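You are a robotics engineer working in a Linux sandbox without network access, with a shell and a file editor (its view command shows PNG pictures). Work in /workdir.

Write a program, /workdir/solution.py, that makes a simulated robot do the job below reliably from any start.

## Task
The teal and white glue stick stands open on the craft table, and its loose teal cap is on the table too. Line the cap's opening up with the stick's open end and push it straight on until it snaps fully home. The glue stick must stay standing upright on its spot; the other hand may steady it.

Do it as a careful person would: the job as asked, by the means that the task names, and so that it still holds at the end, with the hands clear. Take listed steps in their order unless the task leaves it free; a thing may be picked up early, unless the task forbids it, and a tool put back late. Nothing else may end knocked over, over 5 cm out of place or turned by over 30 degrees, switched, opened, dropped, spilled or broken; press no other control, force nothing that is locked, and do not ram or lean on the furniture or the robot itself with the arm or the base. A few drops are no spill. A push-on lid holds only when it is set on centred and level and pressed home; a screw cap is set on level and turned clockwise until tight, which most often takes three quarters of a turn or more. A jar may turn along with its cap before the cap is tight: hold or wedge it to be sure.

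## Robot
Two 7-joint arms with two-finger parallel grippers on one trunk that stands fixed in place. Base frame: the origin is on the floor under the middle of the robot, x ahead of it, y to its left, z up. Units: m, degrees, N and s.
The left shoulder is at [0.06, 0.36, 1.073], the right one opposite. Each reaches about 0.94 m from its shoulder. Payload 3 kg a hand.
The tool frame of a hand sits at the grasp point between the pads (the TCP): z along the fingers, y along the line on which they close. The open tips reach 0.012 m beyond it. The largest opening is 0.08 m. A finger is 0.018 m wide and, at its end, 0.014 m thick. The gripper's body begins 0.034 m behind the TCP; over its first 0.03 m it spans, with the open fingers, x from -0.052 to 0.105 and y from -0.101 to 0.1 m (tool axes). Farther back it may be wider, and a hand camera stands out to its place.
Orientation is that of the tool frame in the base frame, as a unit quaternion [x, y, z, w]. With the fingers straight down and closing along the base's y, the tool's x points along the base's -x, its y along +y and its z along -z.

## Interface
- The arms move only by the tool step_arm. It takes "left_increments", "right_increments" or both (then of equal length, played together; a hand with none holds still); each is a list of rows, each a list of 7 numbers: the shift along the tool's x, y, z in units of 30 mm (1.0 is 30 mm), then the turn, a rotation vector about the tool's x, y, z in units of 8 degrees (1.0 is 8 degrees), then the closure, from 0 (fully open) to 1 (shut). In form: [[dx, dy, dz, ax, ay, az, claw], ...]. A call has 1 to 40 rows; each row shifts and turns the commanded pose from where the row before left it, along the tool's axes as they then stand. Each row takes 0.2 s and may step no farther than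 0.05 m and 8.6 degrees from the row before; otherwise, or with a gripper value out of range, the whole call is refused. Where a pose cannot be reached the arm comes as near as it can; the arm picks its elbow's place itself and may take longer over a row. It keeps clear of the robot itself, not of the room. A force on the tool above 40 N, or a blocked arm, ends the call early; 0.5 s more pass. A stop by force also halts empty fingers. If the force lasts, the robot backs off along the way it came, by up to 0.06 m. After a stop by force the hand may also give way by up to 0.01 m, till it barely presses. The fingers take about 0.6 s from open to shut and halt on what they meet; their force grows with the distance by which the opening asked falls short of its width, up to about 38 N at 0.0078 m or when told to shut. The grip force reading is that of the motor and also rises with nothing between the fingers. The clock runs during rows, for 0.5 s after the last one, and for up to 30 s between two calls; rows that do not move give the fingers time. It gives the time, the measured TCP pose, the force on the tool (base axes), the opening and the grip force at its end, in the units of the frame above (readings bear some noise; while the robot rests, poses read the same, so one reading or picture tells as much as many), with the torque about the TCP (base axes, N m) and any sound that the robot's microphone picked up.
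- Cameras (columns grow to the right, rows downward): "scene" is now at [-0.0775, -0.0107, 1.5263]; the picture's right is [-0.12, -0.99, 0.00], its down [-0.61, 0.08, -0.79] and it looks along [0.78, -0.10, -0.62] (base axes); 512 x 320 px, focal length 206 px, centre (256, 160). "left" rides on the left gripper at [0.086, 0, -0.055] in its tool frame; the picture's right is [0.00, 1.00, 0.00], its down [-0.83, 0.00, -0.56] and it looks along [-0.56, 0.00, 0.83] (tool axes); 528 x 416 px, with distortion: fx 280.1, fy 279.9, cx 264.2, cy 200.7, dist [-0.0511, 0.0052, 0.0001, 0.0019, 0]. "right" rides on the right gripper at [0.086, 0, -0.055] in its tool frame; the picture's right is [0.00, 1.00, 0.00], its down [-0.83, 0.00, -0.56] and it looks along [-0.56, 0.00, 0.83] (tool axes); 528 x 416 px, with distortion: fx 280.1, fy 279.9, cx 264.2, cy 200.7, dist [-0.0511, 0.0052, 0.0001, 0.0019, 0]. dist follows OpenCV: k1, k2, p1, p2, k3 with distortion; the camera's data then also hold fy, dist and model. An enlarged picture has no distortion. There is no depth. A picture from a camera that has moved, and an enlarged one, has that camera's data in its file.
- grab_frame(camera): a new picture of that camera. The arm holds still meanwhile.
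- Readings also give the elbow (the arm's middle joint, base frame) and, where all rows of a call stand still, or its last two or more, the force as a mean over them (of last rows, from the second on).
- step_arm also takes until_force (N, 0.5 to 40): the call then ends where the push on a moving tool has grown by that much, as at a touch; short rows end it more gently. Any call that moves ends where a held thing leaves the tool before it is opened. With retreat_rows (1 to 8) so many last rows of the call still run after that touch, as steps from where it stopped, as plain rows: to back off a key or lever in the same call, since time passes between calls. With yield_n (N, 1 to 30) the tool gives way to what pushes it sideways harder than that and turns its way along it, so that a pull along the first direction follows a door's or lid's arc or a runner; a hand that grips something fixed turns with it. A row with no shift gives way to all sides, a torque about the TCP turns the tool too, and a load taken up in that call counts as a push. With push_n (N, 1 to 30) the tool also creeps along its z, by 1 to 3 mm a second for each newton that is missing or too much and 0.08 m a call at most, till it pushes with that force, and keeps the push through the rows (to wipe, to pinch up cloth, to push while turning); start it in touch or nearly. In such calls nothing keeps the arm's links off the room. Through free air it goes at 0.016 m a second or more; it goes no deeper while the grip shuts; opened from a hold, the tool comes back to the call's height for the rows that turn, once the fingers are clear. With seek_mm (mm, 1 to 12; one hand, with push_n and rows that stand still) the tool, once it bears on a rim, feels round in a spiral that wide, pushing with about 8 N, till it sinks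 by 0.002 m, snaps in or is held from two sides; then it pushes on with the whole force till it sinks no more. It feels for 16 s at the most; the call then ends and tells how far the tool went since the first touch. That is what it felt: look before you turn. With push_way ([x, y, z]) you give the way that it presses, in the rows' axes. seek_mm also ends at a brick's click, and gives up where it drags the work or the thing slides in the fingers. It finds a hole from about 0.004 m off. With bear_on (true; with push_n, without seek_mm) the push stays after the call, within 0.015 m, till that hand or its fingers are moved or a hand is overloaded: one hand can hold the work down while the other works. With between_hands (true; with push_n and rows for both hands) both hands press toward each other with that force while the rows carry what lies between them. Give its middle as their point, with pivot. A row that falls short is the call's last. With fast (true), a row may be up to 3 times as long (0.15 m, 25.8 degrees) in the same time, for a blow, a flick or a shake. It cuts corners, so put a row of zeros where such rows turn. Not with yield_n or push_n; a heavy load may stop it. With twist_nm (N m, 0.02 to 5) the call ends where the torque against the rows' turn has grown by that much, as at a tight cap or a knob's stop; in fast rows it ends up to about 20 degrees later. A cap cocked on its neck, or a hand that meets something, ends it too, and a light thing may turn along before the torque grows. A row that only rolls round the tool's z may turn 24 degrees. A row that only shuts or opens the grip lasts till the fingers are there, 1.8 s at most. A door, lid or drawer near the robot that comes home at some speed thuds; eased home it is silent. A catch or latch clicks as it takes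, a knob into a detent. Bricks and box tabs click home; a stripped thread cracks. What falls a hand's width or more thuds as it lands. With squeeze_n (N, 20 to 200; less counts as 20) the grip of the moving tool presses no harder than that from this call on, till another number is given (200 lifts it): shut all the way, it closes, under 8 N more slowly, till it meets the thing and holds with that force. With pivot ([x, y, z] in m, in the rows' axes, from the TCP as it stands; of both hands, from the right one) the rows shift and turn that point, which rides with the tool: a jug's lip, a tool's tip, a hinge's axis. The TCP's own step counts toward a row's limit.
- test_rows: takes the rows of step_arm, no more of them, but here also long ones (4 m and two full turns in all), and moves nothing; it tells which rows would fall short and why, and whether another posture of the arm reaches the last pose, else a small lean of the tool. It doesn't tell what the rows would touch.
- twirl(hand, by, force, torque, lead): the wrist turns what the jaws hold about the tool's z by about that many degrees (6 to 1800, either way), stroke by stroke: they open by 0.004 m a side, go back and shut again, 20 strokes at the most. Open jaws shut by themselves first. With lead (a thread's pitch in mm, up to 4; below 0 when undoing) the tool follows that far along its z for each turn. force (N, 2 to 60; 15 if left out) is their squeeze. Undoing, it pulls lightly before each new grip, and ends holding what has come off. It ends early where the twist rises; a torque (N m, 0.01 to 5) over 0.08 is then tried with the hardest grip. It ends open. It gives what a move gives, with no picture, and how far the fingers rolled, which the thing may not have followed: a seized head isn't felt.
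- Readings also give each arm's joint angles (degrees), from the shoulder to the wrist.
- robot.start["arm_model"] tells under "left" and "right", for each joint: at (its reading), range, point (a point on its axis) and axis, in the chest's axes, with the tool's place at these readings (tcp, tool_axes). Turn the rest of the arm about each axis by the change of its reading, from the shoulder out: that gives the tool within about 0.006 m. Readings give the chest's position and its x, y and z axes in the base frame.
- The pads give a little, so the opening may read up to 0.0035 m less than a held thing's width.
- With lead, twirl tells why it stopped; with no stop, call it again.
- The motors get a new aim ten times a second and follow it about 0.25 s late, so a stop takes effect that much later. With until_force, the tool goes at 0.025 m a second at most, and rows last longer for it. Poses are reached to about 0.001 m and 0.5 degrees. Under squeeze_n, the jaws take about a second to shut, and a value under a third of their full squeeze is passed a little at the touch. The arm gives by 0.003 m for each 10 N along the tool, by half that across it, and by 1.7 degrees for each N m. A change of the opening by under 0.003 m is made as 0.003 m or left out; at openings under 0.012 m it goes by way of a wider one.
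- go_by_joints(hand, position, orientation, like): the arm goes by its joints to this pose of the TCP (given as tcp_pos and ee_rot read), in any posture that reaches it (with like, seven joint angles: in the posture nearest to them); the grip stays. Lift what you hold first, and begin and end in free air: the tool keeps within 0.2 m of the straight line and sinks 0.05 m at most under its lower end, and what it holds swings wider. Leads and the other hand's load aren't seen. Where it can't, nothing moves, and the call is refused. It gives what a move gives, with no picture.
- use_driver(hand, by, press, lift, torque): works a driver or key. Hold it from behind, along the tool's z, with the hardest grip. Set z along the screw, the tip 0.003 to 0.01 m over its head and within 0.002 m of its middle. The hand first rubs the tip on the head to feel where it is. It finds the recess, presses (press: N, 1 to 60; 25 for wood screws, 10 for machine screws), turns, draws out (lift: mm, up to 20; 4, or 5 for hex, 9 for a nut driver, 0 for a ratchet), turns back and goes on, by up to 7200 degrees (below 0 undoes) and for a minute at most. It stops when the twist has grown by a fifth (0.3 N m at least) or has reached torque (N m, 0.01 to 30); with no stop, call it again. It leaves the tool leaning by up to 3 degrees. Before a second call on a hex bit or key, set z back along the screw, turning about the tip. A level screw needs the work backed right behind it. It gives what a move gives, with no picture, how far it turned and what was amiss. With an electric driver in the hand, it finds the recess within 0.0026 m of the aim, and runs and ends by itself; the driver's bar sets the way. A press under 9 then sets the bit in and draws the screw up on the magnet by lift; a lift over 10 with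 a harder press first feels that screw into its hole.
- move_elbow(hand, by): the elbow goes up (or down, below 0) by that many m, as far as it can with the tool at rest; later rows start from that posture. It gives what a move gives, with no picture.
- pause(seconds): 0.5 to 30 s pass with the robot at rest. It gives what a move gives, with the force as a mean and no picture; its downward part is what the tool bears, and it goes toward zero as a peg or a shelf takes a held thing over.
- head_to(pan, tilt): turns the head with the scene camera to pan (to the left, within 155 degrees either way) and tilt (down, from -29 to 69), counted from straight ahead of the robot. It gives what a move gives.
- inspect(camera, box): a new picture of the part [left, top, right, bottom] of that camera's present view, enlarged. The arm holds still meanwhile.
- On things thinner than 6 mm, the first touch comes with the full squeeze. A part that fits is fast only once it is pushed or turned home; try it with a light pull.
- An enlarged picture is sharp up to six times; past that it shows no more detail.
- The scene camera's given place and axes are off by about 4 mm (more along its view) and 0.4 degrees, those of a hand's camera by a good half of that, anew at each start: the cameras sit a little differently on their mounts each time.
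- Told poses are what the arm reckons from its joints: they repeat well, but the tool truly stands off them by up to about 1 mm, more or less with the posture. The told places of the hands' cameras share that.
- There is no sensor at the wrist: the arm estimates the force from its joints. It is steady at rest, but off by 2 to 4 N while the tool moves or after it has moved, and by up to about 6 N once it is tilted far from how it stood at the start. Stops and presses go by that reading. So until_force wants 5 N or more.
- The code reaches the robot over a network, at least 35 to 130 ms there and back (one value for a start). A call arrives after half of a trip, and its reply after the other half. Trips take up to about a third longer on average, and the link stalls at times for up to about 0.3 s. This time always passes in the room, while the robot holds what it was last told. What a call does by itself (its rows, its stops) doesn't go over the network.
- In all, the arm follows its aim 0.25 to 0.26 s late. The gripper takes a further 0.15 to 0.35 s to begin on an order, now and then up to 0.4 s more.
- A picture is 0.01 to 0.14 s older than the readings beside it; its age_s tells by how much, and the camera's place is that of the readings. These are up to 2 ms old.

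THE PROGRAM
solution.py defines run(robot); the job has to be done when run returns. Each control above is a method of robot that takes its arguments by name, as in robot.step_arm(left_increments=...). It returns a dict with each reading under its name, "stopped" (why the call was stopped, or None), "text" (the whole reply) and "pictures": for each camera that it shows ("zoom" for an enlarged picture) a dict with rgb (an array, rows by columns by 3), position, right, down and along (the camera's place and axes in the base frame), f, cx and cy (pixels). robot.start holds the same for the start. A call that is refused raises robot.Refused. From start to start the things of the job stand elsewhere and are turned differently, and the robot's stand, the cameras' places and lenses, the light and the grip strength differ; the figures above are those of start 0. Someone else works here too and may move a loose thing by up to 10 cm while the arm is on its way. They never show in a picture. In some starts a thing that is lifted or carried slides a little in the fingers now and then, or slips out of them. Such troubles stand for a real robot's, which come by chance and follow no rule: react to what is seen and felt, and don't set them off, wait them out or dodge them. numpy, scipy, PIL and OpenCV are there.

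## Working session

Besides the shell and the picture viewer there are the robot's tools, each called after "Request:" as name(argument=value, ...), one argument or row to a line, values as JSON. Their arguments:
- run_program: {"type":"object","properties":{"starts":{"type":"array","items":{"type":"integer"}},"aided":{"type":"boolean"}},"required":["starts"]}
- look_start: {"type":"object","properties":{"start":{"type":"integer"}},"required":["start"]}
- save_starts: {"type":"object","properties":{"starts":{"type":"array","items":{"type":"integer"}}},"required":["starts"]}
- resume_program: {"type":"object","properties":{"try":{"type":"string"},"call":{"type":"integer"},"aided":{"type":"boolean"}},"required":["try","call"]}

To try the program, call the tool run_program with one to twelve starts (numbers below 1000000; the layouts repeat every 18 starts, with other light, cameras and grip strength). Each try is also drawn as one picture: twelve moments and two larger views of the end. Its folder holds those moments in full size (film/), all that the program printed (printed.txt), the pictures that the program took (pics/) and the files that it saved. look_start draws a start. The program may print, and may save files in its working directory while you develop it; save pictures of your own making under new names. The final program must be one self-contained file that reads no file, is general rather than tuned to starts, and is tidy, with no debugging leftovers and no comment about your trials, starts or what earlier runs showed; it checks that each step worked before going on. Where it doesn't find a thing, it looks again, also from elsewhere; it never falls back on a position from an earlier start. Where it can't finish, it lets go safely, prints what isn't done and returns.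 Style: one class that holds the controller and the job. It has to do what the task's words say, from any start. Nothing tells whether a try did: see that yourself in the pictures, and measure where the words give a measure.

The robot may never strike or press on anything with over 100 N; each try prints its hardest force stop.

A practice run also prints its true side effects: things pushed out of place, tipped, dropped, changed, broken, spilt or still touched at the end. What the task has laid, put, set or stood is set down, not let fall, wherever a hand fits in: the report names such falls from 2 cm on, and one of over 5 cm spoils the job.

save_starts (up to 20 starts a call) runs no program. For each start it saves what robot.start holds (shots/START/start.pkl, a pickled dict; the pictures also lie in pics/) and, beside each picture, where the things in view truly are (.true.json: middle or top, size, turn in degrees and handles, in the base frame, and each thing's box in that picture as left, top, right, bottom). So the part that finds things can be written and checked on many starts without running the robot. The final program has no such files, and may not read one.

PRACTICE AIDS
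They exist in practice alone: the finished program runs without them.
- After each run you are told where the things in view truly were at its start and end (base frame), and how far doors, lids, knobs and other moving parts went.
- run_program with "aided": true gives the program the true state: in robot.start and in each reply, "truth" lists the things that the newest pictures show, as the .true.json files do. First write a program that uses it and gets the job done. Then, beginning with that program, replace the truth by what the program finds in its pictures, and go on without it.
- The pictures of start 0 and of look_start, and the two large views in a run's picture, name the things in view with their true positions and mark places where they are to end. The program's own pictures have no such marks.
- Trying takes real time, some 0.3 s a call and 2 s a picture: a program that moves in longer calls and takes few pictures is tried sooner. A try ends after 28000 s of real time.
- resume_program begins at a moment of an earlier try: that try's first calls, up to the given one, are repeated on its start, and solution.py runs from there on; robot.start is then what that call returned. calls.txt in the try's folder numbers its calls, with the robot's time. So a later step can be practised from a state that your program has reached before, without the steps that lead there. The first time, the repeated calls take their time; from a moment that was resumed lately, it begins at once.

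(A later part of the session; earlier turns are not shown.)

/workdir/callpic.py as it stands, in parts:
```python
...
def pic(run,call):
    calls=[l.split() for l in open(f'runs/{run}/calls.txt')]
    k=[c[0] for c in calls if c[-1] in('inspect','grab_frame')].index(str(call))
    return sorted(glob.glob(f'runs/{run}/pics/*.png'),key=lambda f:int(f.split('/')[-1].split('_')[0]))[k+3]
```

```bash
cd /workdir; sed -n 740,1040p core.py; cat devtail.py; cat ev.sh
```

```text
    def grip_point(self, cap):
        """Where the TCP takes the cap; a little to its far side if it is right beside the stick."""
        point = cap.foot + GRIP_HEIGHT * cap.axis
        away = (point - self.stick) * [1, 1, 0]
        if point[2] < self.table + SEAT_HEIGHT:
            point = point + self.unit(away) * np.clip(0.038 - np.linalg.norm(away), 0, 0.005)
        return np.r_[point[:2], max(point[2], self.table + GRIP_HEIGHT - 0.001)]

    def squared(self, axis):
        """The cap's axis in the tool frame once the pads lie on its sides or on its ends."""
        return self.unit(axis * ([0, 1, 0] if abs(axis[1]) > 0.7 else [1, 0, 1]))

    def capping(self, hand, tilt):
        return self.postures(hand, self.stick + (SEAT_HEIGHT + GRIP_HEIGHT) * UP, [tilt])

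    def direct_plans(self, foot):
        """Ways to take a cap that stands at this foot straight to the stick; a setback changes the preferred tilt."""
        point, preferred = self.grip_point(SimpleNamespace(foot=foot, axis=UP)), (10, 20, 0)[self.setbacks % 3]
        return [SimpleNamespace(cost=take.cost + put.cost + abs(tilt - preferred) / 20, hand=hand, take=take, spot=None)
                for hand in HANDS for tilt in TILTS[TILTS >= -10]
                for put in self.capping(hand, tilt)[:1]
                for take in self.postures(hand, point, [tilt])[:1]]

    def free_spot(self):
        """A place amid bare table top, clear of the stick and as near to both arms as there is one; or None."""
        spots = GRID + self.table * UP
        room = CELL * ndimage.distance_transform_edt(self.bare)
        usable = (room > 0.05) & (np.linalg.norm(spots - self.stick, axis=2) > 0.14)
        if not usable.any():
            return None
        far = np.max([np.linalg.norm(spots - self.shoulder[hand], axis=2) for hand in HANDS], 0)
        return spots[usable][np.argmin((far + 2 * (0.10 - room).clip(0))[usable])]

    def resting_places(self):
        """Where the cap may be set down, the best first."""
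        return [spot for spot in (self.free_spot(), self.cap.foot * [1, 1, 0] + self.table * UP) if spot is not None]

    def detour_plans(self, spot):
        """Ways to set the cap down at a handier place, or nearer to upright."""
        plans = []
        for hand in HANDS:
            puts = self.postures(hand, spot + GRIP_HEIGHT * UP, TILTS)
            homeward = self.unit((self.shoulder[hand] - spot) * [1, 1, 0])
            for take in self.postures(hand, self.grip_point(self.cap), TILTS) if puts else ():
                held = self.squared(self.cap.axis @ take.axes)
                skew = np.degrees(np.arccos(min(self.cap.axis @ take.axes @ held, 1)))
                axis = np.array([put.axes for put in puts]) @ held
                quarters = np.arccos(axis[:, 2].clip(-1, 1)) / (np.pi / 2)
                lean = 90 * np.abs(quarters - quarters.round())
                left_to_do = 10 * quarters.round() + 12 * (quarters.round() == 1) * (-axis @ homeward).clip(0)
                costs = np.array([put.cost for put in puts]) + left_to_do + np.where(lean < 17, lean / 10, np.inf)
                cost = take.cost + abs(take.tilt) / 100 + costs.min() + ((skew / 12) ** 2 if skew < 30 else np.inf)
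                plans.append(SimpleNamespace(cost=cost, hand=hand, take=take, put=puts[costs.argmin()], spot=spot))
        return [plan for plan in plans if plan.cost < np.inf]

    def plan(self):
        upright = self.cap.axis[2] > 0.9
        direct = self.direct_plans(self.cap.foot) if upright else []
        best = min(direct, key=lambda plan: plan.cost, default=None)
        if best is None or best.cost > 2.5:
            spot = self.resting_places()[0]
            onward = min((plan.cost for plan in self.direct_plans(spot)), default=np.inf)
            detour = min(self.detour_plans(spot), key=lambda plan: plan.cost, default=None)
            if detour is not None and onward < np.inf and (best is None or detour.cost + onward + 1.5 < best.cost):
                best = detour
        if best is None:
            raise RuntimeError("no hand can bring the cap to the stick")
        return best

    # -------------------------------------------------------- handling the cap

    def holds_cap(self, hand):
        return self.claw[hand] == SHUT and 0.019 < self.state[f"{hand}_opening"] < 0.029

    def rim(self, hand):
        """The middle of the held cap's opening."""
        position, axes = self.tool(hand)
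        return position + axes @ self.grip.foot

    def check_grip(self, hand):
        """Measures how the cap sits between the fingers; returns its axis."""
        if not self.holds_cap(hand):
            raise RuntimeError("the cap is not between the fingers")
        position, axes = self.tool(hand)
        foot, axis = self.rim(hand), axes @ self.grip.axis
        found = self.measure(hand, CAP, foot, axis, span=0.004, lean=0.2)
        if found.quality < 0.68 and found.view is not None:
            found = self.best([found, self.locate_askew(found.view, foot, axis, 0.008)])
        if found.quality < 0.42:
            raise RuntimeError("the cap cannot be made out between the fingers")
        self.grip = SimpleNamespace(foot=(found.foot - position) @ axes, axis=found.axis @ axes)
        return found.axis

    def pick_up(self, hand, take):
        self.claw[hand] = HALF_OPEN
        above = self.grip_point(self.cap) + 0.032 * UP
        self.travel(hand, above, take.yaw, take.tilt)
        if self.lower(hand, above):
            raise RuntimeError("the hand met something on its way down to the cap")
        found = self.measure(hand, CAP, self.cap.foot, self.cap.axis, span=0.004)
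        if found.quality < 0.45 and found.score > 0.4:
            found = self.cap
        elif found.quality < 0.45 or np.linalg.norm(found.foot - self.cap.foot) > 0.006:
            raise RuntimeError("the cap is not where it was seen")
        if self.lower(hand, self.grip_point(found)):
            raise RuntimeError("the fingers met something beside the cap")
        self.set_claw(hand, SHUT, squeeze_n=GRIP_FORCE)
        position, axes = self.tool(hand)
        self.grip = SimpleNamespace(foot=(found.foot - position) @ axes, axis=self.squared(found.axis @ axes))
        if not self.holds_cap(hand):
            raise RuntimeError("the fingers did not close on the cap")
        self.idle_rounds = 0

    def release(self, hand):
        for _ in range(3):
            self.set_claw(hand, HALF_OPEN)
            if self.state[f"{hand}_opening"] > 0.035:
                break
        rise = self.table + TRAVEL_HEIGHT + 0.01 - self.aim[hand][0][2]
        if rise > 0:
            self.shift(hand, rise * UP, step=0.015)

    def set_down(self, hand, spot, put):
        """Lets go of the cap at a spot, but only once the table is felt to bear it."""
        self.carry(hand, spot + CARRY_HEIGHT * UP, put.yaw, put.tilt)
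        for _ in range(3):
            stopped = self.move(hand, (spot + 0.005 * UP, put.yaw, put.tilt), step=0.003, until_force=5)
            if stopped and self.tool(hand)[0][2] < self.table + GRIP_HEIGHT + 0.014:
                self.release(hand)
                return
        self.bare &= np.linalg.norm((GRID - spot)[..., :2], axis=2) > 0.05
        raise RuntimeError("the cap found no table top to stand on")

    def on_neck(self, hand):
        x, y, height = self.rim(hand) - self.stick
        return self.holds_cap(hand) and np.hypot(x, y) < 0.006 and SEAT_HEIGHT - 0.005 < height < STICK_HEIGHT - 0.002

    def steer(self, hand, target, height):
        """Aims the cap's rim at a height, and takes out most of its sideways error from the target."""
        position, axes = self.aim[hand]
        by = 0.6 * (target - self.rim(hand))
        by[2] = height - (position + axes @ self.grip.foot)[2]
        stopped = self.shift(hand, by, step=0.002)
        if stopped or not self.holds_cap(hand):
            raise RuntimeError(f"the cap was lost or jammed at the stick: {stopped}")

    def line_up(self, hand):
        """Holds the cap level over the stick and measures both; returns the middle of the neck's top."""
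        tilt = self.tilt[hand]
        for _ in range(6):
            postures = self.capping(hand, tilt)
            if not postures or not -20 < tilt < 45:
                break
            put = postures[0]
            self.approach = SimpleNamespace(hand=hand, yaw=put.yaw, tilt=tilt)
            rim = self.stick + (STICK_HEIGHT + HOVER) * UP + max(0, 8 - tilt) * 0.0012 * self.heading(put.yaw)
            self.carry(hand, rim - put.axes @ self.grip.foot, put.yaw, tilt)
            lean = self.pitch(self.check_grip(hand), put.yaw)
            found = self.measure(hand, STICK, self.stick, UP, span=0.015)
            if found.quality < 0.45:
                self.survey(with_cap=False)
                continue
            moved, self.stick = np.linalg.norm(found.foot - self.stick), found.foot
            if abs(lean) < 1.2 and moved < 0.005:
                return found.foot + STICK_HEIGHT * found.axis
            tilt -= lean * (abs(lean) >= 1.2)
        raise RuntimeError("the cap cannot be lined up with the stick in this grip")

    def touch(self, hand, target):
        """Lowers the cap lightly at a point on the neck's top; True if it goes over the neck."""
        if self.lower(hand, self.tool(hand)[0] + target + 0.004 * UP - self.rim(hand)):
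            self.shift(hand, 0.015 * UP, step=0.005)
            return False
        for gap in (0.0022, 0.001) + (0.0016, 0.0009) * 3:
            self.steer(hand, target, target[2] + gap)
            if np.linalg.norm((target - self.rim(hand))[:2]) < 0.00025:
                break
        for depth in (0.001, 0.0035):
            self.steer(hand, self.rim(hand), target[2] - depth)
        if self.snapped or self.on_neck(hand):
            return True
        self.shift(hand, 0.008 * UP, step=0.004)
        return False

    def slip_over(self, hand):
        for group in TOUCHES:
            mouth = self.line_up(hand)
            ways = np.array([self.heading(self.yaw[hand]), self.heading(self.yaw[hand] + 90)])
            if any(self.touch(hand, mouth + offset @ ways) for offset in group):
                return
        raise RuntimeError("the cap does not go over the neck")

    def push_home(self, hand):
        """Presses straight down, a little harder each step, until the cap snaps; then eases off."""
        rest = self.state[f"{hand}_contact_force"][2]
        start, unloaded = self.rim(hand), self.aim[hand][0]
        for depth in np.arange(0.002, 0.036, 0.002):
            if self.snapped or self.state[f"{hand}_contact_force"][2] - min(rest, 3.0) > MOST_PUSH:
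                break
            self.steer(hand, start, start[2] - depth)
            if not (self.snapped or self.on_neck(hand)):
                raise RuntimeError("the cap went down without meeting its seat")
        self.shift(hand, np.r_[unloaded[:2], self.tool(hand)[0][2]] - self.aim[hand][0], step=0.002)

    def let_go(self):
        """Leaves both hands empty, with the cap on the stick's neck or standing on the table."""
        for hand in HANDS:
            if self.claw[hand] != SHUT:
                continue
            self.shift(hand, self.tool(hand)[0] - self.aim[hand][0], step=0.002)
            if self.holds_cap(hand) and not (self.snapped or self.on_neck(hand)):
                lean = self.pitch(self.aim[hand][1] @ self.grip.axis, self.yaw[hand])
                tilt = np.clip(self.tilt[hand] - (lean + 45) % 90 + 45, TILTS[0], TILTS[-1])
                places = [(spot, put) for spot in self.resting_places()
                          for put in self.postures(hand, spot + GRIP_HEIGHT * UP, [tilt])]
                if not places:
                    raise RuntimeError("there is no place to set the cap down")
                self.set_down(hand, *places[0])
            else:
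                self.release(hand)

    # ----------------------------------------------------------------- the job

    def fetch_cap(self):
        """Finds the cap on the table and picks it up; returns the plan for it."""
        self.survey()
        hand = self.plan().hand
        for _ in HANDS:
            self.clear_way(hand)
            self.study_cap(hand)
            self.approach, self.snapped = None, False
            if np.linalg.norm(self.stick - self.cap.foot) < 0.25:
                self.study_stick(hand)
            plan = self.plan()
            if plan.hand == hand:
                break
            hand = plan.hand
        self.clear_way(hand)
        self.pick_up(hand, plan.take)
        return plan

    def next_step(self):
        """Looks how things stand and does what comes next; True once the job is seen to be done."""
        self.let_go()
        cap = None
        if self.approach is not None:
            hand = self.approach.hand
            self.clear_way(hand)
            cap = self.cap_on_stick(hand)
        if cap is None:
            plan = self.fetch_cap()
            hand = plan.hand
            if plan.spot is not None:
                self.set_down(hand, plan.spot, plan.put)
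                return False
            self.slip_over(hand)
        else:
            gap = cap.foot[2] - self.stick[2] - SEAT_HEIGHT
            if self.snapped and gap < 0.0015:
                return True
            self.snapped, self.cap = False, cap
            self.pick_up(hand, self.approach)
            if gap > 0.003:
                self.slip_over(hand)
        self.push_home(hand)
        self.release(hand)
        return False

    def run(self):
        done = False
        for _ in range(ROUNDS):
            self.idle_rounds += 1
            try:
                done = self.next_step()
            except (RuntimeError, self.robot.Refused) as setback:
                self.setbacks += 1
                print(f"Setback: {setback}")
            if done or self.idle_rounds >= IDLE_ROUNDS:
                break
        try:
            self.let_go()
            for hand in HANDS:
                self.park(hand)
        except (RuntimeError, self.robot.Refused) as setback:
            print(f"Not done: the hands are not clear ({setback}).")
        if done:
            print("The cap is snapped home and the stick stands.")
        else:
            print("Not done: the cap was not seen and heard to go home on the standing stick.")


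def run(robot):
    GlueStickCapper(robot).run()


import pickle as _pickle, os as _os, traceback as _tb
_LOG = open('log.txt', 'w')
def L(*a):
    print(*[np.round(x, 2) if isinstance(x, (np.ndarray, float)) else x for x in a], file=_LOG, flush=True)

class Spy:
    def __init__(s, robot):
        s.r = robot; s.start = robot.start; s.Refused = robot.Refused; s.n = 0
    def __getattr__(s, name):
        def call(**kw):
            out = getattr(s.r, name)(**kw); s.n += 1
            if name in ('step_arm', 'pause'):
                h = 'left' if 'left_increments' in kw else 'right'
                opts = {k: v for k, v in kw.items() if 'increments' not in k}
                extra = {k: v for k, v in out.items() if not k.startswith(('stopped in', 'left', 'right', 'chest', 'head', 'time', 'truth', 'text', 'pictures')) and v}
                L(f'  #{s.n} t={out["time_s"]}', h, (np.array(out[h + '_tcp_pos']) * 1000).round(1).tolist(), 'F', out[h + '_contact_force'], 'open', round(out[h + '_opening'] * 1000, 1), out[h + '_finger_force'], opts or '', str(extra)[:110] if extra else '')
            return out
        return call

class Dev(GlueStickCapper):
    fits = []
    def measure(s, cam, shape, foot, axis, **kw):
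        f = super().measure(cam, shape, foot, axis, **kw)
        L(f'    #{s.robot.n} fit', 'cap' if shape is CAP else 'stick', (f.foot * 1000).round(1).tolist(), 'axis', (f.axis * 57.3).round(1).tolist(), 'q', f.quality, 'score', f.score)
        if f.view is not None:
            v = f.view; s.fits.append((s.robot.n, v.camera, v.eye, v.axes, v.focal, v.centre, len(shape), foot, axis, f.foot, f.axis, f.quality))
            _pickle.dump(s.fits, open('fits.pkl', 'wb'))
        return f
    def read_pose(s, views, middle):
        r = super().read_pose(views, middle); L('    pose q', [round(float(x.quality), 2) for x in r]); return r
    def survey(s, **k):
        super().survey(**k); L('SURVEY', (s.stick * 1000).round().tolist(), (s.cap.foot * 1000).round().tolist())
    def plan(s):
        p = super().plan(); L('PLAN', p.hand, round(p.cost, 2), 'take', round(p.take.yaw), p.take.tilt, '' if p.spot is None else ('put', round(p.put.yaw), float(p.put.tilt), p.spot.round(3))); return p
    def study_cap(s, h):
        super().study_cap(h); L('STUDY mount', s.mount[h] * 1000, s.cap.foot * 1000, s.cap.axis)
    def steer(s, h, target, height):
        super().steer(h, target, height)
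        s.last = getattr(s, 'now', None); s.now = s.rim(h)
        L('      steer err', (s.rim(h) - target)[:2] * 1000, 'rim z', s.rim(h)[2] * 1000, 'aim', height * 1000)
        if height < s.stick[2] + STICK_HEIGHT - 0.003 and not getattr(s, 'pushing', False):
            hd = s.heading(s.yaw[h]); sd = np.cross(UP, hd); m = s.stick + STICK_HEIGHT * UP
            b, a = (s.last - m) * 1000, (s.now - m) * 1000
            L('PECK', h, 'tilt %.0f before %.2f %.2f after %.2f %.2f depth %.2f' % (s.tilt[h], b @ hd, b @ sd, a @ hd, a @ sd, -a[2]), 'IN' if a[2] < -2 else 'MISS')
    def push_home(s, h):
        s.pushing = True; a = s.rim(h)
        r = super().push_home(h); s.pushing = False
        L('PUSH snapped', s.snapped, 'depth', (s.stick[2] + STICK_HEIGHT - s.rim(h)[2]) * 1000, 'drift', (s.rim(h) - a)[:2] * 1000, 'F', s.state[h + '_contact_force']); return r
    def check_grip(s, h):
        a = s.grip; r = super().check_grip(h)
        L('GRIP change', (s.grip.foot - a.foot) * 1000, (s.grip.axis - a.axis) * 57.3); return r
    def cap_on_stick(s, h):
        r = super().cap_on_stick(h); L('CAPPED', r and ((r.foot - s.stick) * 1000).round(1).tolist(), r and (r.axis * 57.3).round(0)[:2].tolist(), r and round(r.quality, 2)); return r
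    def next_step(s):
        s.pushing = False
        try:
            return super().next_step()
        except Exception as e:
            L('SETBACK', repr(e)); raise

def run(robot):
    Dev(Spy(robot)).run()
for d in runs/$1*; do echo "== ${d##*start}"; grep -E 'MODE|SURVEY|STUDY|PLAN|CAPPED|SETBACK|PUSH|PECK' $d/log.txt | python3 -c "
import sys,re
out=[]
for l in sys.stdin:
    l=re.sub(r'\s+',' ',l.strip())
    if l.startswith('SURVEY'): continue
    if l.startswith('STUDY'):
        v=[float(x) for x in re.findall(r'-?\d+\.?\d*(?:e[-+]\d+)?',l)]; out.append('cap(%.0f,%.0f,%s)'%(v[3],v[4],'up' if v[8]>.9 else 'down' if v[8]<-.9 else 'lie'))
    elif l.startswith('PLAN'):
        t=l.split(); p='%s%s %s/%s%s'%(t[1][0].upper(),t[2],t[4],t[5][:-2],'>put' if 'put' in l else '')
        if out and out[-1].startswith('cap('): out.append(p)
    elif l.startswith('PECK'): out.append(l.split()[-1])
    elif l.startswith('PUSH'): out.append('push:'+l.split()[2]+' '+l.split()[4])
    elif l.startswith('SETBACK'): out.append('!SLIP' if 'left the tool' in l else '!'+l[22:70].rstrip(chr(39)+')'))
    else: out.append(l.replace('None None None','no'))
print(' | '.join(out)[:900])"; done
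```

```bash
cd /workdir; cat core.py devtail.py > solution.py; python3 -c "import ast;ast.parse(open('solution.py').read())"; awk 'length>120' core.py | wc -l
```

```text
0
```

Request:
run_program(
  starts=[1808,1810,1804,1811,1814,1816,1802,1807,1801,1805,1813,1817],
)

```text
start 1808: the program ran to its end; ended at 89 s after 61 calls; force stops 0; side effects: none; picture: runs/015_start1808/film.png
truly, at the start (base frame, m): teal glue stick middle [0.887, 0.17, 0.796], turned -170.0 degrees; glue stick cap middle [0.78, -0.15, 0.773], turned -90.0 degrees; lamp head middle [0.934, 0.307, 1.208], turned to 0.0 degrees (shut 0.0, open 45.0)
truly, at the end (base frame, m): teal glue stick middle [0.886, 0.17, 0.796], turned -170.0 degrees
truly, parts that move: lamp head turns from 0 (shut) to 45 (open) degrees: 0 at the start, 0 to 0 on the way, 0 at the end; middle table drawer slides from 0 (shut) to 320 (open) mm: 0 at the start, 0 to 0 on the way, 0 at the end; teal glue stick knob turns from 0 (shut) to 540 (open) degrees: -0 at the start, -0 to -0 on the way, -0 at the end; right table drawer slides from 0 (shut) to 320 (open) mm: 0 at the start, 0 to 0 on the way, 0 at the end; left table drawer slides from 0 (shut) to 320 (open) mm: -0 at the start, -0 to -0 on the way, -0 at the end
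The cap is snapped home and the stick stands.

start 1810: the program ran to its end; ended at 95 s after 69 calls; force stops 0; side effects: none; picture: runs/015_start1810/film.png
truly, at the start (base frame, m): teal glue stick middle [0.813, 0.104, 0.796], turned -175.0 degrees; glue stick cap middle [0.78, -0.15, 0.773], turned -90.0 degrees; lamp head middle [0.934, 0.307, 1.208], turned to 0.0 degrees (shut 0.0, open 45.0); middle table drawer middle [0.77, -0.05, 0.66], slid to 0.0 (shut 0.0, open 0.32)
truly, at the end (base frame, m): teal glue stick middle [0.812, 0.105, 0.796], turned -175.0 degrees
truly, parts that move: lamp head turns from 0 (shut) to 45 (open) degrees: 0 at the start, 0 to 0 on the way, 0 at the end; middle table drawer slides from 0 (shut) to 320 (open) mm: 0 at the start, 0 to 0 on the way, 0 at the end; teal glue stick knob turns from 0 (shut) to 540 (open) degrees: -0 at the start, -0 to -0 on the way, -0 at the end; right table drawer slides from 0 (shut) to 320 (open) mm: 0 at the start, 0 to 0 on the way, 0 at the end; left table drawer slides from 0 (shut) to 320 (open) mm: -0 at the start, -0 to -0 on the way, -0 at the end; pencil button slides from 0 (shut) to 2 (open) mm: -0 at the start, -0 to -0 on the way, -0 at the end
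The cap is snapped home and the stick stands.

start 1804: the program ran to its end; ended at 61 s after 48 calls; force stops 0; side effects: none; picture: runs/015_start1804/film.png
truly, at the start (base frame, m): teal glue stick middle [0.812, 0.077, 0.796], turned -108.0 degrees; glue stick cap middle [0.78, -0.15, 0.773], turned -90.0 degrees
truly, at the end (base frame, m): teal glue stick middle [0.811, 0.077, 0.796], turned -108.0 degrees
truly, parts that move: middle table drawer slides from 0 (shut) to 320 (open) mm: 0 at the start, 0 to 0 on the way, 0 at the end; teal glue stick knob turns from 0 (shut) to 540 (open) degrees: -0 at the start, -0 to -0 on the way, -0 at the end; right table drawer slides from 0 (shut) to 320 (open) mm: 0 at the start, 0 to 0 on the way, 0 at the end
The cap is snapped home and the stick stands.

start 1811: the program ran to its end; ended at 74 s after 63 calls; force stops 0; side effects: none; picture: runs/015_start1811/film.png
truly, at the start (base frame, m): teal glue stick middle [0.646, -0.046, 0.796], turned 165.0 degrees; teal glue stick knob middle [0.646, -0.046, 0.767], turned to -0.0 degrees (shut 0.0, open 540.0)
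truly, at the end (base frame, m): teal glue stick middle [0.646, -0.046, 0.796], turned 165.0 degrees; glue stick cap middle [0.646, -0.046, 0.836], turned -62.0 degrees; lamp head middle [0.884, 0.357, 1.208], turned to 0.0 degrees (shut 0.0, open 45.0)
truly, parts that move: teal glue stick knob turns from 0 (shut) to 540 (open) degrees: -0 at the start, -0 to -0 on the way, -0 at the end; middle table drawer slides from 0 (shut) to 320 (open) mm: 0 at the start, 0 to 0 on the way, 0 at the end; right table drawer slides from 0 (shut) to 320 (open) mm: 0 at the start, 0 to 0 on the way, 0 at the end; lamp head turns from 0 (shut) to 45 (open) degrees: 0 at the start, 0 to 0 on the way, 0 at the end
The cap is snapped home and the stick stands.

start 1814: the program ran to its end; ended at 53 s after 39 calls; force stops 0; side effects: none; picture: runs/015_start1814/film.png
truly, at the start (base frame, m): teal glue stick middle [0.62, 0.156, 0.796], turned 73.0 degrees; glue stick cap middle [0.78, -0.15, 0.773], turned -90.0 degrees; teal glue stick knob middle [0.62, 0.156, 0.767], turned to -0.0 degrees (shut 0.0, open 540.0); lamp head middle [0.934, 0.307, 1.208], turned to 0.0 degrees (shut 0.0, open 45.0); middle table drawer middle [0.77, -0.05, 0.66], slid to 0.0 (shut 0.0, open 0.32)
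truly, at the end (base frame, m): teal glue stick middle [0.62, 0.156, 0.796], turned 73.0 degrees; glue stick cap middle [0.62, 0.156, 0.836], turned -64.0 degrees; teal glue stick knob middle [0.62, 0.156, 0.767], turned to -0.0 degrees (shut 0.0, open 540.0)
truly, parts that move: teal glue stick knob turns from 0 (shut) to 540 (open) degrees: -0 at the start, -0 to -0 on the way, -0 at the end; lamp head turns from 0 (shut) to 45 (open) degrees: 0 at the start, 0 to 0 on the way, 0 at the end; middle table drawer slides from 0 (shut) to 320 (open) mm: 0 at the start, 0 to 0 on the way, 0 at the end; right table drawer slides from 0 (shut) to 320 (open) mm: 0 at the start, 0 to 0 on the way, 0 at the end; left table drawer slides from 0 (shut) to 320 (open) mm: -0 at the start, -0 to -0 on the way, -0 at the end
The cap is snapped home and the stick stands.

start 1816: the program ran to its end; ended at 56 s after 44 calls; force stops 0; side effects: none; picture: runs/015_start1816/film.png
truly, at the start (base frame, m): teal glue stick middle [0.707, 0.269, 0.796], turned -83.0 degrees; glue stick cap middle [0.73, -0.05, 0.773], turned -90.0 degrees; teal glue stick knob middle [0.707, 0.269, 0.767], turned to -0.0 degrees (shut 0.0, open 540.0); green paper offcut middle [0.835, 0.325, 0.761], its own corners [[0.815, 0.354, 0.761], [0.845, 0.291, 0.762], [0.855, 0.296, 0.762], [0.826, 0.359, 0.761]], 100% lying open; middle table drawer middle [0.72, 0.05, 0.66], slid to 0.0 (shut 0.0, open 0.32)
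truly, at the end (base frame, m): teal glue stick middle [0.707, 0.269, 0.796], turned -83.0 degrees; glue stick cap middle [0.707, 0.269, 0.836], turned -67.0 degrees; teal glue stick knob middle [0.707, 0.269, 0.767], turned to -0.0 degrees (shut 0.0, open 540.0)
truly, parts that move: teal glue stick knob turns from 0 (shut) to 540 (open) degrees: -0 at the start, -0 to -0 on the way, -0 at the end; middle table drawer slides from 0 (shut) to 320 (open) mm: 0 at the start, 0 to 0 on the way, 0 at the end; right table drawer slides from 0 (shut) to 320 (open) mm: 0 at the start, 0 to 0 on the way, 0 at the end; left table drawer slides from 0 (shut) to 320 (open) mm: -0 at the start, -0 to -0 on the way, -0 at the end
The cap is snapped home and the stick stands.

start 1802: the program ran to its end; ended at 61 s after 47 calls; force stops 0; side effects: none; picture: runs/015_start1802/film.png
truly, at the start (base frame, m): teal glue stick middle [0.633, 0.131, 0.796], turned -20.0 degrees; teal glue stick knob middle [0.633, 0.131, 0.767], turned to -0.0 degrees (shut 0.0, open 540.0); glue stick cap middle [0.78, -0.1, 0.773], turned -90.0 degrees; green paper offcut middle [0.885, 0.275, 0.761], its own corners [[0.865, 0.304, 0.761], [0.895, 0.241, 0.762], [0.905, 0.246, 0.762], [0.876, 0.309, 0.761]], 100% lying open; lamp head middle [0.934, 0.357, 1.208], turned to 0.0 degrees (shut 0.0, open 45.0)
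truly, at the end (base frame, m): teal glue stick middle [0.632, 0.13, 0.796], turned -20.0 degrees; glue stick cap middle [0.632, 0.13, 0.836], turned -70.0 degrees; teal glue stick knob middle [0.632, 0.13, 0.767], turned to -0.0 degrees (shut 0.0, open 540.0)
truly, parts that move: teal glue stick knob turns from 0 (shut) to 540 (open) degrees: -0 at the start, -0 to -0 on the way, -0 at the end; lamp head turns from 0 (shut) to 45 (open) degrees: 0 at the start, 0 to 0 on the way, 0 at the end; middle table drawer slides from 0 (shut) to 320 (open) mm: 0 at the start, 0 to 0 on the way, 0 at the end; right table drawer slides from 0 (shut) to 320 (open) mm: 0 at the start, 0 to 0 on the way, 0 at the end; left table drawer slides from 0 (shut) to 320 (open) mm: -0 at the start, -0 to -0 on the way, -0 at the end
The cap is snapped home and the stick stands.

start 1807: the program ran to its end; ended at 209 s after 161 calls; force stops 0; side effects: none; picture: runs/015_start1807/film.png
truly, at the start (base frame, m): teal glue stick middle [0.79, 0.226, 0.796], turned -160.0 degrees; glue stick cap middle [0.78, -0.1, 0.773], turned -90.0 degrees; teal glue stick knob middle [0.79, 0.226, 0.767], turned to -0.0 degrees (shut 0.0, open 540.0)
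truly, at the end (base frame, m): teal glue stick middle [0.789, 0.226, 0.796], turned -160.0 degrees; glue stick cap middle [0.789, 0.226, 0.836], turned -109.0 degrees; teal glue stick knob middle [0.789, 0.226, 0.767], turned to -0.0 degrees (shut 0.0, open 540.0)
truly, parts that move: teal glue stick knob turns from 0 (shut) to 540 (open) degrees: -0 at the start, -0 to -0 on the way, -0 at the end; middle table drawer slides from 0 (shut) to 320 (open) mm: 0 at the start, 0 to 0 on the way, 0 at the end; right table drawer slides from 0 (shut) to 320 (open) mm: 0 at the start, 0 to 0 on the way, 0 at the end; left table drawer slides from 0 (shut) to 320 (open) mm: -0 at the start, -0 to -0 on the way, -0 at the end; lamp head turns from 0 (shut) to 45 (open) degrees: 0 at the start, 0 to 0 on the way, 0 at the end; pencil button slides from 0 (shut) to 2 (open) mm: -0 at the start, -0 to -0 on the way, -0 at the end
Setback: the left hand was stopped on its way: stopped in row 16 (left hand): the held thing left the tool; the commanded pose is now the measured one
Setback: the left hand was stopped on its way: stopped in row 8 (left hand): the held thing left the tool; the commanded pose is now the measured one
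Setback: the looks at the cap do not agree
The cap is snapped home and the stick stands.

start 1801: the program ran to its end; ended at 55 s after 40 calls; force stops 0; side effects: none; picture: runs/015_start1801/film.png
truly, at the start (base frame, m): teal glue stick middle [0.733, -0.073, 0.796], turned 22.0 degrees; teal glue stick knob middle [0.733, -0.073, 0.767], turned to -0.0 degrees (shut 0.0, open 540.0); green paper offcut middle [0.885, 0.275, 0.761], its own corners [[0.865, 0.304, 0.761], [0.895, 0.241, 0.762], [0.905, 0.246, 0.762], [0.876, 0.309, 0.761]], 100% lying open; glue stick cap middle [0.78, -0.1, 0.773], turned -90.0 degrees
truly, at the end (base frame, m): teal glue stick middle [0.733, -0.073, 0.796], turned 22.0 degrees
truly, parts that move: teal glue stick knob turns from 0 (shut) to 540 (open) degrees: -0 at the start, -0 to -0 on the way, -0 at the end; middle table drawer slides from 0 (shut) to 320 (open) mm: 0 at the start, 0 to 0 on the way, 0 at the end; right table drawer slides from 0 (shut) to 320 (open) mm: 0 at the start, 0 to 0 on the way, 0 at the end
The cap is snapped home and the stick stands.

start 1805: the program ran to its end; ended at 56 s after 40 calls; force stops 0; side effects: none; picture: runs/015_start1805/film.png
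truly, at the start (base frame, m): teal glue stick middle [0.722, -0.057, 0.796], turned -135.0 degrees; teal glue stick knob middle [0.722, -0.057, 0.767], turned to -0.0 degrees (shut 0.0, open 540.0); glue stick cap middle [0.78, -0.05, 0.773], turned -90.0 degrees
truly, at the end (base frame, m): teal glue stick middle [0.721, -0.057, 0.796], turned -135.0 degrees
truly, parts that move: teal glue stick knob turns from 0 (shut) to 540 (open) degrees: -0 at the start, -0 to -0 on the way, -0 at the end; middle table drawer slides from 0 (shut) to 320 (open) mm: 0 at the start, 0 to 0 on the way, 0 at the end; right table drawer slides from 0 (shut) to 320 (open) mm: 0 at the start, 0 to 0 on the way, 0 at the end
The cap is snapped home and the stick stands.

start 1813: the program ran to its end; ended at 70 s after 51 calls; force stops 0; side effects: none; picture: runs/015_start1813/film.png
truly, at the start (base frame, m): teal glue stick middle [0.841, 0.292, 0.796], turned 61.0 degrees; lamp head middle [0.934, 0.357, 1.208], turned to 0.0 degrees (shut 0.0, open 45.0); teal glue stick knob middle [0.841, 0.292, 0.767], turned to -0.0 degrees (shut 0.0, open 540.0)
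truly, at the end (base frame, m): teal glue stick middle [0.84, 0.292, 0.796], turned 61.0 degrees; glue stick cap middle [0.84, 0.292, 0.836], turned -63.0 degrees
truly, parts that move: lamp head turns from 0 (shut) to 45 (open) degrees: 0 at the start, 0 to 0 on the way, 0 at the end; teal glue stick knob turns from 0 (shut) to 540 (open) degrees: -0 at the start, -0 to -0 on the way, -0 at the end; middle table drawer slides from 0 (shut) to 320 (open) mm: 0 at the start, 0 to 0 on the way, 0 at the end; right table drawer slides from 0 (shut) to 320 (open) mm: 0 at the start, 0 to 0 on the way, 0 at the end; left table drawer slides from 0 (shut) to 320 (open) mm: -0 at the start, -0 to -0 on the way, -0 at the end
The cap is snapped home and the stick stands.

start 1817: the program ran to its end; ended at 55 s after 42 calls; force stops 0; side effects: none; picture: runs/015_start1817/film.png
truly, at the start (base frame, m): teal glue stick middle [0.827, 0.264, 0.796], turned 5.0 degrees; glue stick cap middle [0.73, -0.05, 0.773], turned -90.0 degrees; lamp head middle [0.884, 0.407, 1.208], turned to 0.0 degrees (shut 0.0, open 45.0)
truly, at the end (base frame, m): teal glue stick middle [0.827, 0.264, 0.796], turned 5.0 degrees; glue stick cap middle [0.827, 0.264, 0.836], turned -66.0 degrees; lamp head middle [0.884, 0.407, 1.208], turned to 0.0 degrees (shut 0.0, open 45.0)
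truly, parts that move: lamp head turns from 0 (shut) to 45 (open) degrees: 0 at the start, 0 to 0 on the way, 0 at the end; middle table drawer slides from 0 (shut) to 320 (open) mm: 0 at the start, 0 to 0 on the way, 0 at the end; teal glue stick knob turns from 0 (shut) to 540 (open) degrees: -0 at the start, -0 to -0 on the way, -0 at the end; right table drawer slides from 0 (shut) to 320 (open) mm: 0 at the start, 0 to 0 on the way, 0 at the end; left table drawer slides from 0 (shut) to 320 (open) mm: -0 at the start, -0 to -0 on the way, -0 at the end
The cap is snapped home and the stick stands.
```

```bash
cd /workdir; bash ev.sh 015; ls runs/015_start1807; ls runs/015_start1807/film
```

```text
== 1801
cap(780,-100,up) | R2.07 0/-5 | IN | push:True 8.91 | CAPPED [-0.4, -0.4, 62.9] [0.0, -0.0] 0.93
== 1802
cap(780,-101,up) | R0.0 20/10 | IN | push:True 10.26 | CAPPED [-0.5, -0.5, 62.7] [-0.0, -0.0] 0.72
== 1804
cap(781,-150,up) | R1.23 16/30 | IN | push:True 9.99 | CAPPED [-0.5, -0.3, 63.0] [0.0, 0.0] 0.9
== 1805
cap(780,-49,up) | R2.33 33/0 | IN | push:True 9.66 | CAPPED [-0.9, -0.6, 63.0] [0.0, 0.0] 0.94
== 1807
cap(780,-101,up) | L1.09 -33/30 | !SLIP | CAPPED no | cap(784,112,up) | L0.44 21/20 | !SLIP | CAPPED no | cap(795,149,lie) | L9.9 73/30>put | !the looks at the cap do not agree | cap(690,-0,up) | L0.0 -30/10 | MISS | MISS | MISS | IN | push:True 9.5 | CAPPED [-1.2, -0.2, 63.0] [-0.0, -0.0] 0.96
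== 1808
cap(780,-150,up) | R0.0 16/0>put | cap(690,0,up) | L0.75 -30/25 | IN | push:True 9.77 | CAPPED [-0.9, 0.2, 62.9] [0.0, 0.0] 0.8
== 1810
cap(781,-150,up) | R0.01 16/0>put | cap(688,-0,up) | L0.0 -30/10 | IN | push:True 10.04 | CAPPED [-0.2, 0.4, 63.0] [0.0, 0.0] 0.91
== 1811
cap(730,-101,up) | R0.18 11/10 | MISS | MISS | IN | push:True 9.52 | CAPPED [-0.1, -0.5, 62.9] [0.0, -0.0] 0.94
== 1813
cap(781,-101,up) | L1.1 -33/30 | IN | push:True 9.52 | CAPPED [-0.6, 0.0, 63.0] [0.0, -0.0] 0.8
== 1814
cap(781,-151,up) | R0.0 16/10 | IN | push:True 9.35 | CAPPED [-0.8, -0.3, 62.9] [-0.0, 0.0] 0.91
== 1816
cap(730,-51,up) | L0.0 -32/10 | IN | push:True 9.42 | CAPPED [-0.9, 0.5, 63.0] [0.0, 0.0] 0.91
== 1817
cap(729,-49,up) | L0.0 -31/10 | IN | push:True 9.39 | CAPPED [-0.6, 0.3, 62.9] [0.0, 0.0] 0.77
calls.txt
film
film.png
fits.pkl
log.txt
pics
printed.txt
solution.py
00_0s.png
01_12s.png
02_32s.png
03_44s.png
04_61s.png
05_79s.png
06_105s.png
07_111s.png
08_126s.png
09_152s.png
10_179s.png
11_209s.png
```

View /workdir/runs/015_start1807/film.png

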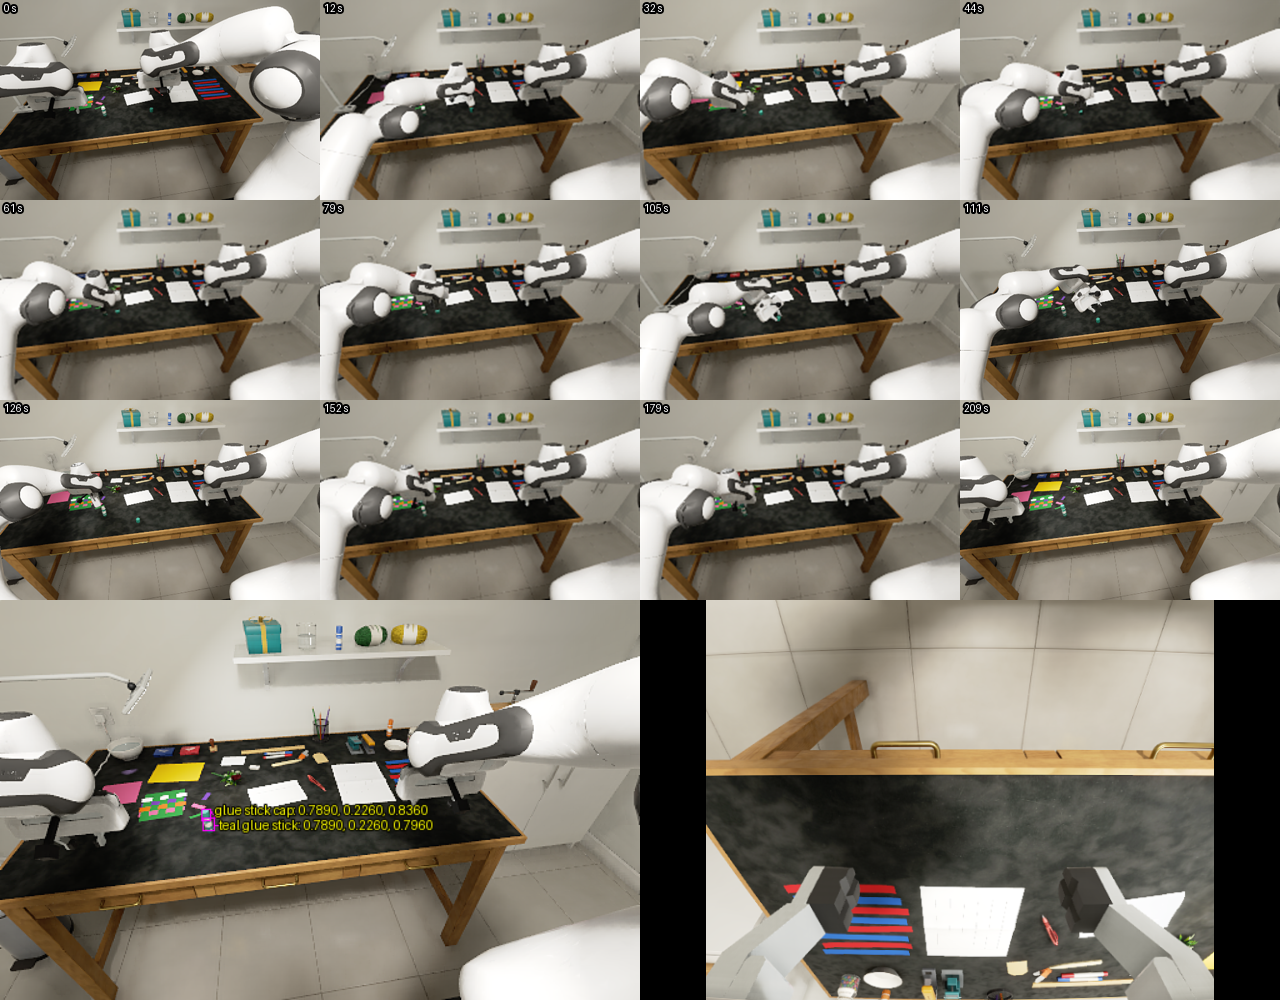

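```bash
cd /workdir; grep -n -E 'SETBACK|PLAN|STUDY|SURVEY' runs/015_start1807/log.txt | cut -c1-200; n=$(grep -n 'do not agree' runs/015_start1807/log.txt | cut -d: -f1); sed -n "$((n-22)),$((n+22))p" runs/015_start1807/log.txt | cut -c1-210; cat callpic.py
```

```text
1:SURVEY [789.0, 226.0, 760.0] [779.0, -100.0, 760.0]
2:PLAN left 1.02 take -33 30.0 
11:STUDY mount [-0.54  1.63 -0.1 ] [ 780.34 -101.24  759.14] [-0. -0.  1.]
12:PLAN left 1.09 take -33 30.0 
19:SETBACK RuntimeError('the left hand was stopped on its way: stopped in row 16 (left hand): the held thing left the tool; the commanded pose is now the measured one')
27:SURVEY [791.0, 225.0, 759.0] [783.0, 112.0, 759.0]
28:PLAN left 0.44 take 21 20.0 
36:STUDY mount [-0.44  1.7  -0.14] [783.69 111.5  759.23] [-0. -0.  1.]
39:PLAN left 0.44 take 21 20.0 
46:SETBACK RuntimeError('the left hand was stopped on its way: stopped in row 8 (left hand): the held thing left the tool; the commanded pose is now the measured one')
54:SURVEY [791.0, 225.0, 759.0] [798.0, 140.0, 759.0]
55:PLAN left 0.33 take -47 0.0 
63:STUDY mount [-0.44  1.61 -0.33] [794.92 149.04 772.48] [ 0.2  -0.98 -0.  ]
66:PLAN left 9.9 take 73 30.0 ('put', 50, -45.0, array([0.69 , 0.   , 0.759]))
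76:SURVEY [690.0, -0.0, 759.0] [800.0, 231.0, 759.0]
77:PLAN left 0.0 take -10 0.0 
85:SETBACK RuntimeError('the looks at the cap do not agree')
86:SURVEY [790.0, 225.0, 759.0] [689.0, 1.0, 759.0]
87:PLAN left 0.0 take -30 10.0 
95:STUDY mount [-0.38  1.71 -0.31] [ 6.9029e+02 -1.1000e-01  7.5948e+02] [-0. -0.  1.]
98:PLAN left 0.0 take -30 10.0 
STUDY mount [-0.44  1.61 -0.33] [794.92 149.04 772.48] [ 0.2  -0.98 -0.  ]
  #67 t=89.0 left [788.4, 226.2, 874.5] F [0.1, -1.8, 1.4] open 41.9 0.0  
    #68 fit stick [790.6, 225.5, 759.4] axis [-0.3, -0.1, 57.3] q 0.83 score 0.85
PLAN left 9.9 take 73 30.0 ('put', 50, -45.0, array([0.69 , 0.   , 0.759]))
  #69 t=92.6 left [798.1, 130.3, 874.3] F [-0.3, 0.4, -1.4] open 41.9 0.0  
  #70 t=96.2 left [798.3, 130.6, 810.1] F [-0.6, -0.5, -1.7] open 41.9 0.1 {'until_force': 9} 
    #71 fit cap [794.9, 148.6, 772.5] axis [11.2, -56.2, -0.2] q 0.79 score 0.79
  #72 t=98.5 left [798.9, 130.6, 777.2] F [0.7, -0.1, -1.2] open 41.9 0.1 {'until_force': 9} 
  #73 t=100.8 left [798.8, 130.2, 777.3] F [1.6, 0.4, 0.0] open 24.6 24.5 {'squeeze_n': 30} 
  #74 t=104.5 left [689.3, 0.2, 803.7] F [1.1, 0.6, 0.3] open 24.6 24.3  
  #75 t=106.8 left [689.7, 0.1, 786.3] F [0.6, 0.0, -0.5] open 24.6 24.1 {'until_force': 5} {'stopped': "stopped in row 9 (left hand): the force on the tool changed by as much as was asked; the commande
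  #76 t=108.6 left [689.7, 0.1, 786.3] F [0.5, 0.0, -0.4] open 41.6 0.1  
  #77 t=110.7 left [689.6, 0.2, 884.6] F [-0.4, -0.7, -2.3] open 41.6 0.0  
SURVEY [690.0, -0.0, 759.0] [800.0, 231.0, 759.0]
PLAN left 0.0 take -10 0.0 
  #84 t=115.3 left [745.5, 267.5, 874.2] F [-0.2, -1.5, 1.6] open 41.6 0.0  
    #85 fit cap [793.6, 222.8, 756.7] axis [-0.1, -0.0, 57.3] q 0.47 score 0.72
  #86 t=117.7 left [785.4, 229.8, 874.4] F [1.7, -0.7, 0.8] open 41.6 0.1  
    #87 fit cap [788.1, 224.9, 761.0] axis [-0.0, 0.0, 57.3] q 0.37 score 0.53
  #88 t=121.1 left [795.1, 244.6, 874.5] F [1.1, -1.0, 0.9] open 41.6 0.0  
    #89 fit cap [790.1, 228.6, 765.9] axis [-0.0, -0.1, 57.3] q 0.46 score 0.55
    pose q [0.47, 0.37, 0.46]
SETBACK RuntimeError('the looks at the cap do not agree')
SURVEY [790.0, 225.0, 759.0] [689.0, 1.0, 759.0]
PLAN left 0.0 take -30 10.0 
  #95 t=128.6 left [632.0, 32.9, 874.0] F [1.2, -2.6, 1.0] open 41.6 0.0  
    #96 fit cap [690.4, -0.1, 759.2] axis [-0.1, -0.1, 57.3] q 0.97 score 0.95
  #97 t=130.9 left [674.7, -1.2, 874.1] F [0.7, 0.8, 0.4] open 41.6 0.0  
    #98 fit cap [690.1, -0.3, 759.7] axis [-0.1, -0.1, 57.3] q 0.97 score 0.84
  #99 t=134.1 left [683.7, 14.0, 874.1] F [1.3, -1.0, 0.7] open 41.6 0.2  
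    #100 fit cap [690.1, 0.0, 759.3] axis [-0.1, -0.0, 57.3] q 0.94 score 0.95
    pose q [0.97, 0.97, 0.94]
STUDY mount [-0.38  1.71 -0.31] [ 6.9029e+02 -1.1000e-01  7.5948e+02] [-0. -0.  1.]
  #101 t=136.9 left [787.3, 226.2, 873.8] F [1.8, -0.5, 1.0] open 41.6 0.1  
    #102 fit stick [790.8, 225.2, 759.7] axis [-0.3, -0.1, 57.3] q 0.85 score 0.85
PLAN left 0.0 take -30 10.0 
  #103 t=139.5 left [689.0, -0.5, 874.3] F [0.7, -1.5, 0.6] open 41.6 0.0  
  #104 t=142.8 left [691.1, 0.5, 811.4] F [0.6, -0.8, 1.4] open 41.6 0.0 {'until_force': 9} 
    #105 fit cap [690.2, -0.0, 759.6] axis [-0.2, -0.1, 57.3] q 0.95 score 0.96
  #106 t=145.1 left [689.7, -0.2, 777.9] F [0.0, -1.1, 1.1] open 41.6 0.0 {'until_force': 9} 
  #107 t=147.8 left [689.8, -0.1, 777.8] F [-0.1, -1.6, 1.1] open 25.8 24.6 {'squeeze_n': 30} 
  #108 t=151.9 left [790.2, 225.6, 875.1] F [0.1, -1.4, 0.9] open 25.8 24.2  
    #109 fit cap [790.4, 224.9, 857.2] axis [-0.0, 0.3, 57.3] q 0.73 score 0.77
GRIP change [-0.15 -0.82 -0.23] [ 0.1   0.14 -0.02]
    #110 fit stick [790.9, 225.2, 759.5] axis [-0.2, -0.1, 57.3] q 0.8 score 0.83
import glob
def pic(run,call):
    calls=[l.split() for l in open(f'runs/{run}/calls.txt')]
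    k=[c[0] for c in calls if c[-1] in('inspect','grab_frame')].index(str(call))
    return sorted(glob.glob(f'runs/{run}/pics/*.png'),key=lambda f:int(f.split('/')[-1].split('_')[0]))[k+3]
```

```bash
cd /workdir; sed -n 76,95p runs/015_start1807/calls.txt; cat mont.py; python3 -c "
from callpic import pic
for c in range(78,95):
    try: print(c,pic('015_start1807',c))
    except Exception as e: print(c,'-')
"
```

```text
76 108.6 s step_arm
77 110.7 s step_arm
78 110.8 s grab_frame
79 110.8 s grab_frame
80 110.9 s grab_frame
81 111.0 s inspect
82 111.1 s grab_frame
83 111.1 s inspect
84 115.3 s step_arm
85 115.4 s inspect
86 117.7 s step_arm
87 117.7 s inspect
88 121.1 s step_arm
89 121.1 s inspect
90 125.8 s grab_frame
91 125.8 s grab_frame
92 125.9 s grab_frame
93 126.0 s inspect
94 126.1 s inspect
95 128.6 s step_arm
import sys,glob
from PIL import Image
def mont(files,out='pics/a.png',cols=3,sc=1.0):
    w,h=int(528*sc),int(419*sc)
    W=Image.new('RGB',(w*min(cols,len(files)),h*((len(files)+cols-1)//cols)))
    for i,f in enumerate(files):
        im=Image.open(f) if isinstance(f,str) else Image.fromarray(f)
        im.thumbnail((w,h)); W.paste(im,(i%cols*w,i//cols*h))
    W.save(out)
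if __name__=='__main__': mont(sys.argv[1:])
78 runs/015_start1807/pics/094_left.png
79 runs/015_start1807/pics/095_right.png
80 runs/015_start1807/pics/096_scene.png
81 runs/015_start1807/pics/097_zoom.png
82 runs/015_start1807/pics/098_scene.png
83 runs/015_start1807/pics/099_zoom.png
84 -
85 runs/015_start1807/pics/101_zoom.png
86 -
87 runs/015_start1807/pics/104_zoom.png
88 -
89 runs/015_start1807/pics/106_zoom.png
90 runs/015_start1807/pics/107_left.png
91 runs/015_start1807/pics/109_right.png
92 runs/015_start1807/pics/110_scene.png
93 runs/015_start1807/pics/111_zoom.png
94 runs/015_start1807/pics/112_zoom.png
```

```bash
cd /workdir/runs/015_start1807/pics; python3 ../../../mont.py 2>/dev/null; cd /workdir; python3 mont.py runs/015_start1807/pics/{094_left,096_scene,097_zoom,099_zoom,101_zoom,104_zoom}.png
```

```text
(no output)
```

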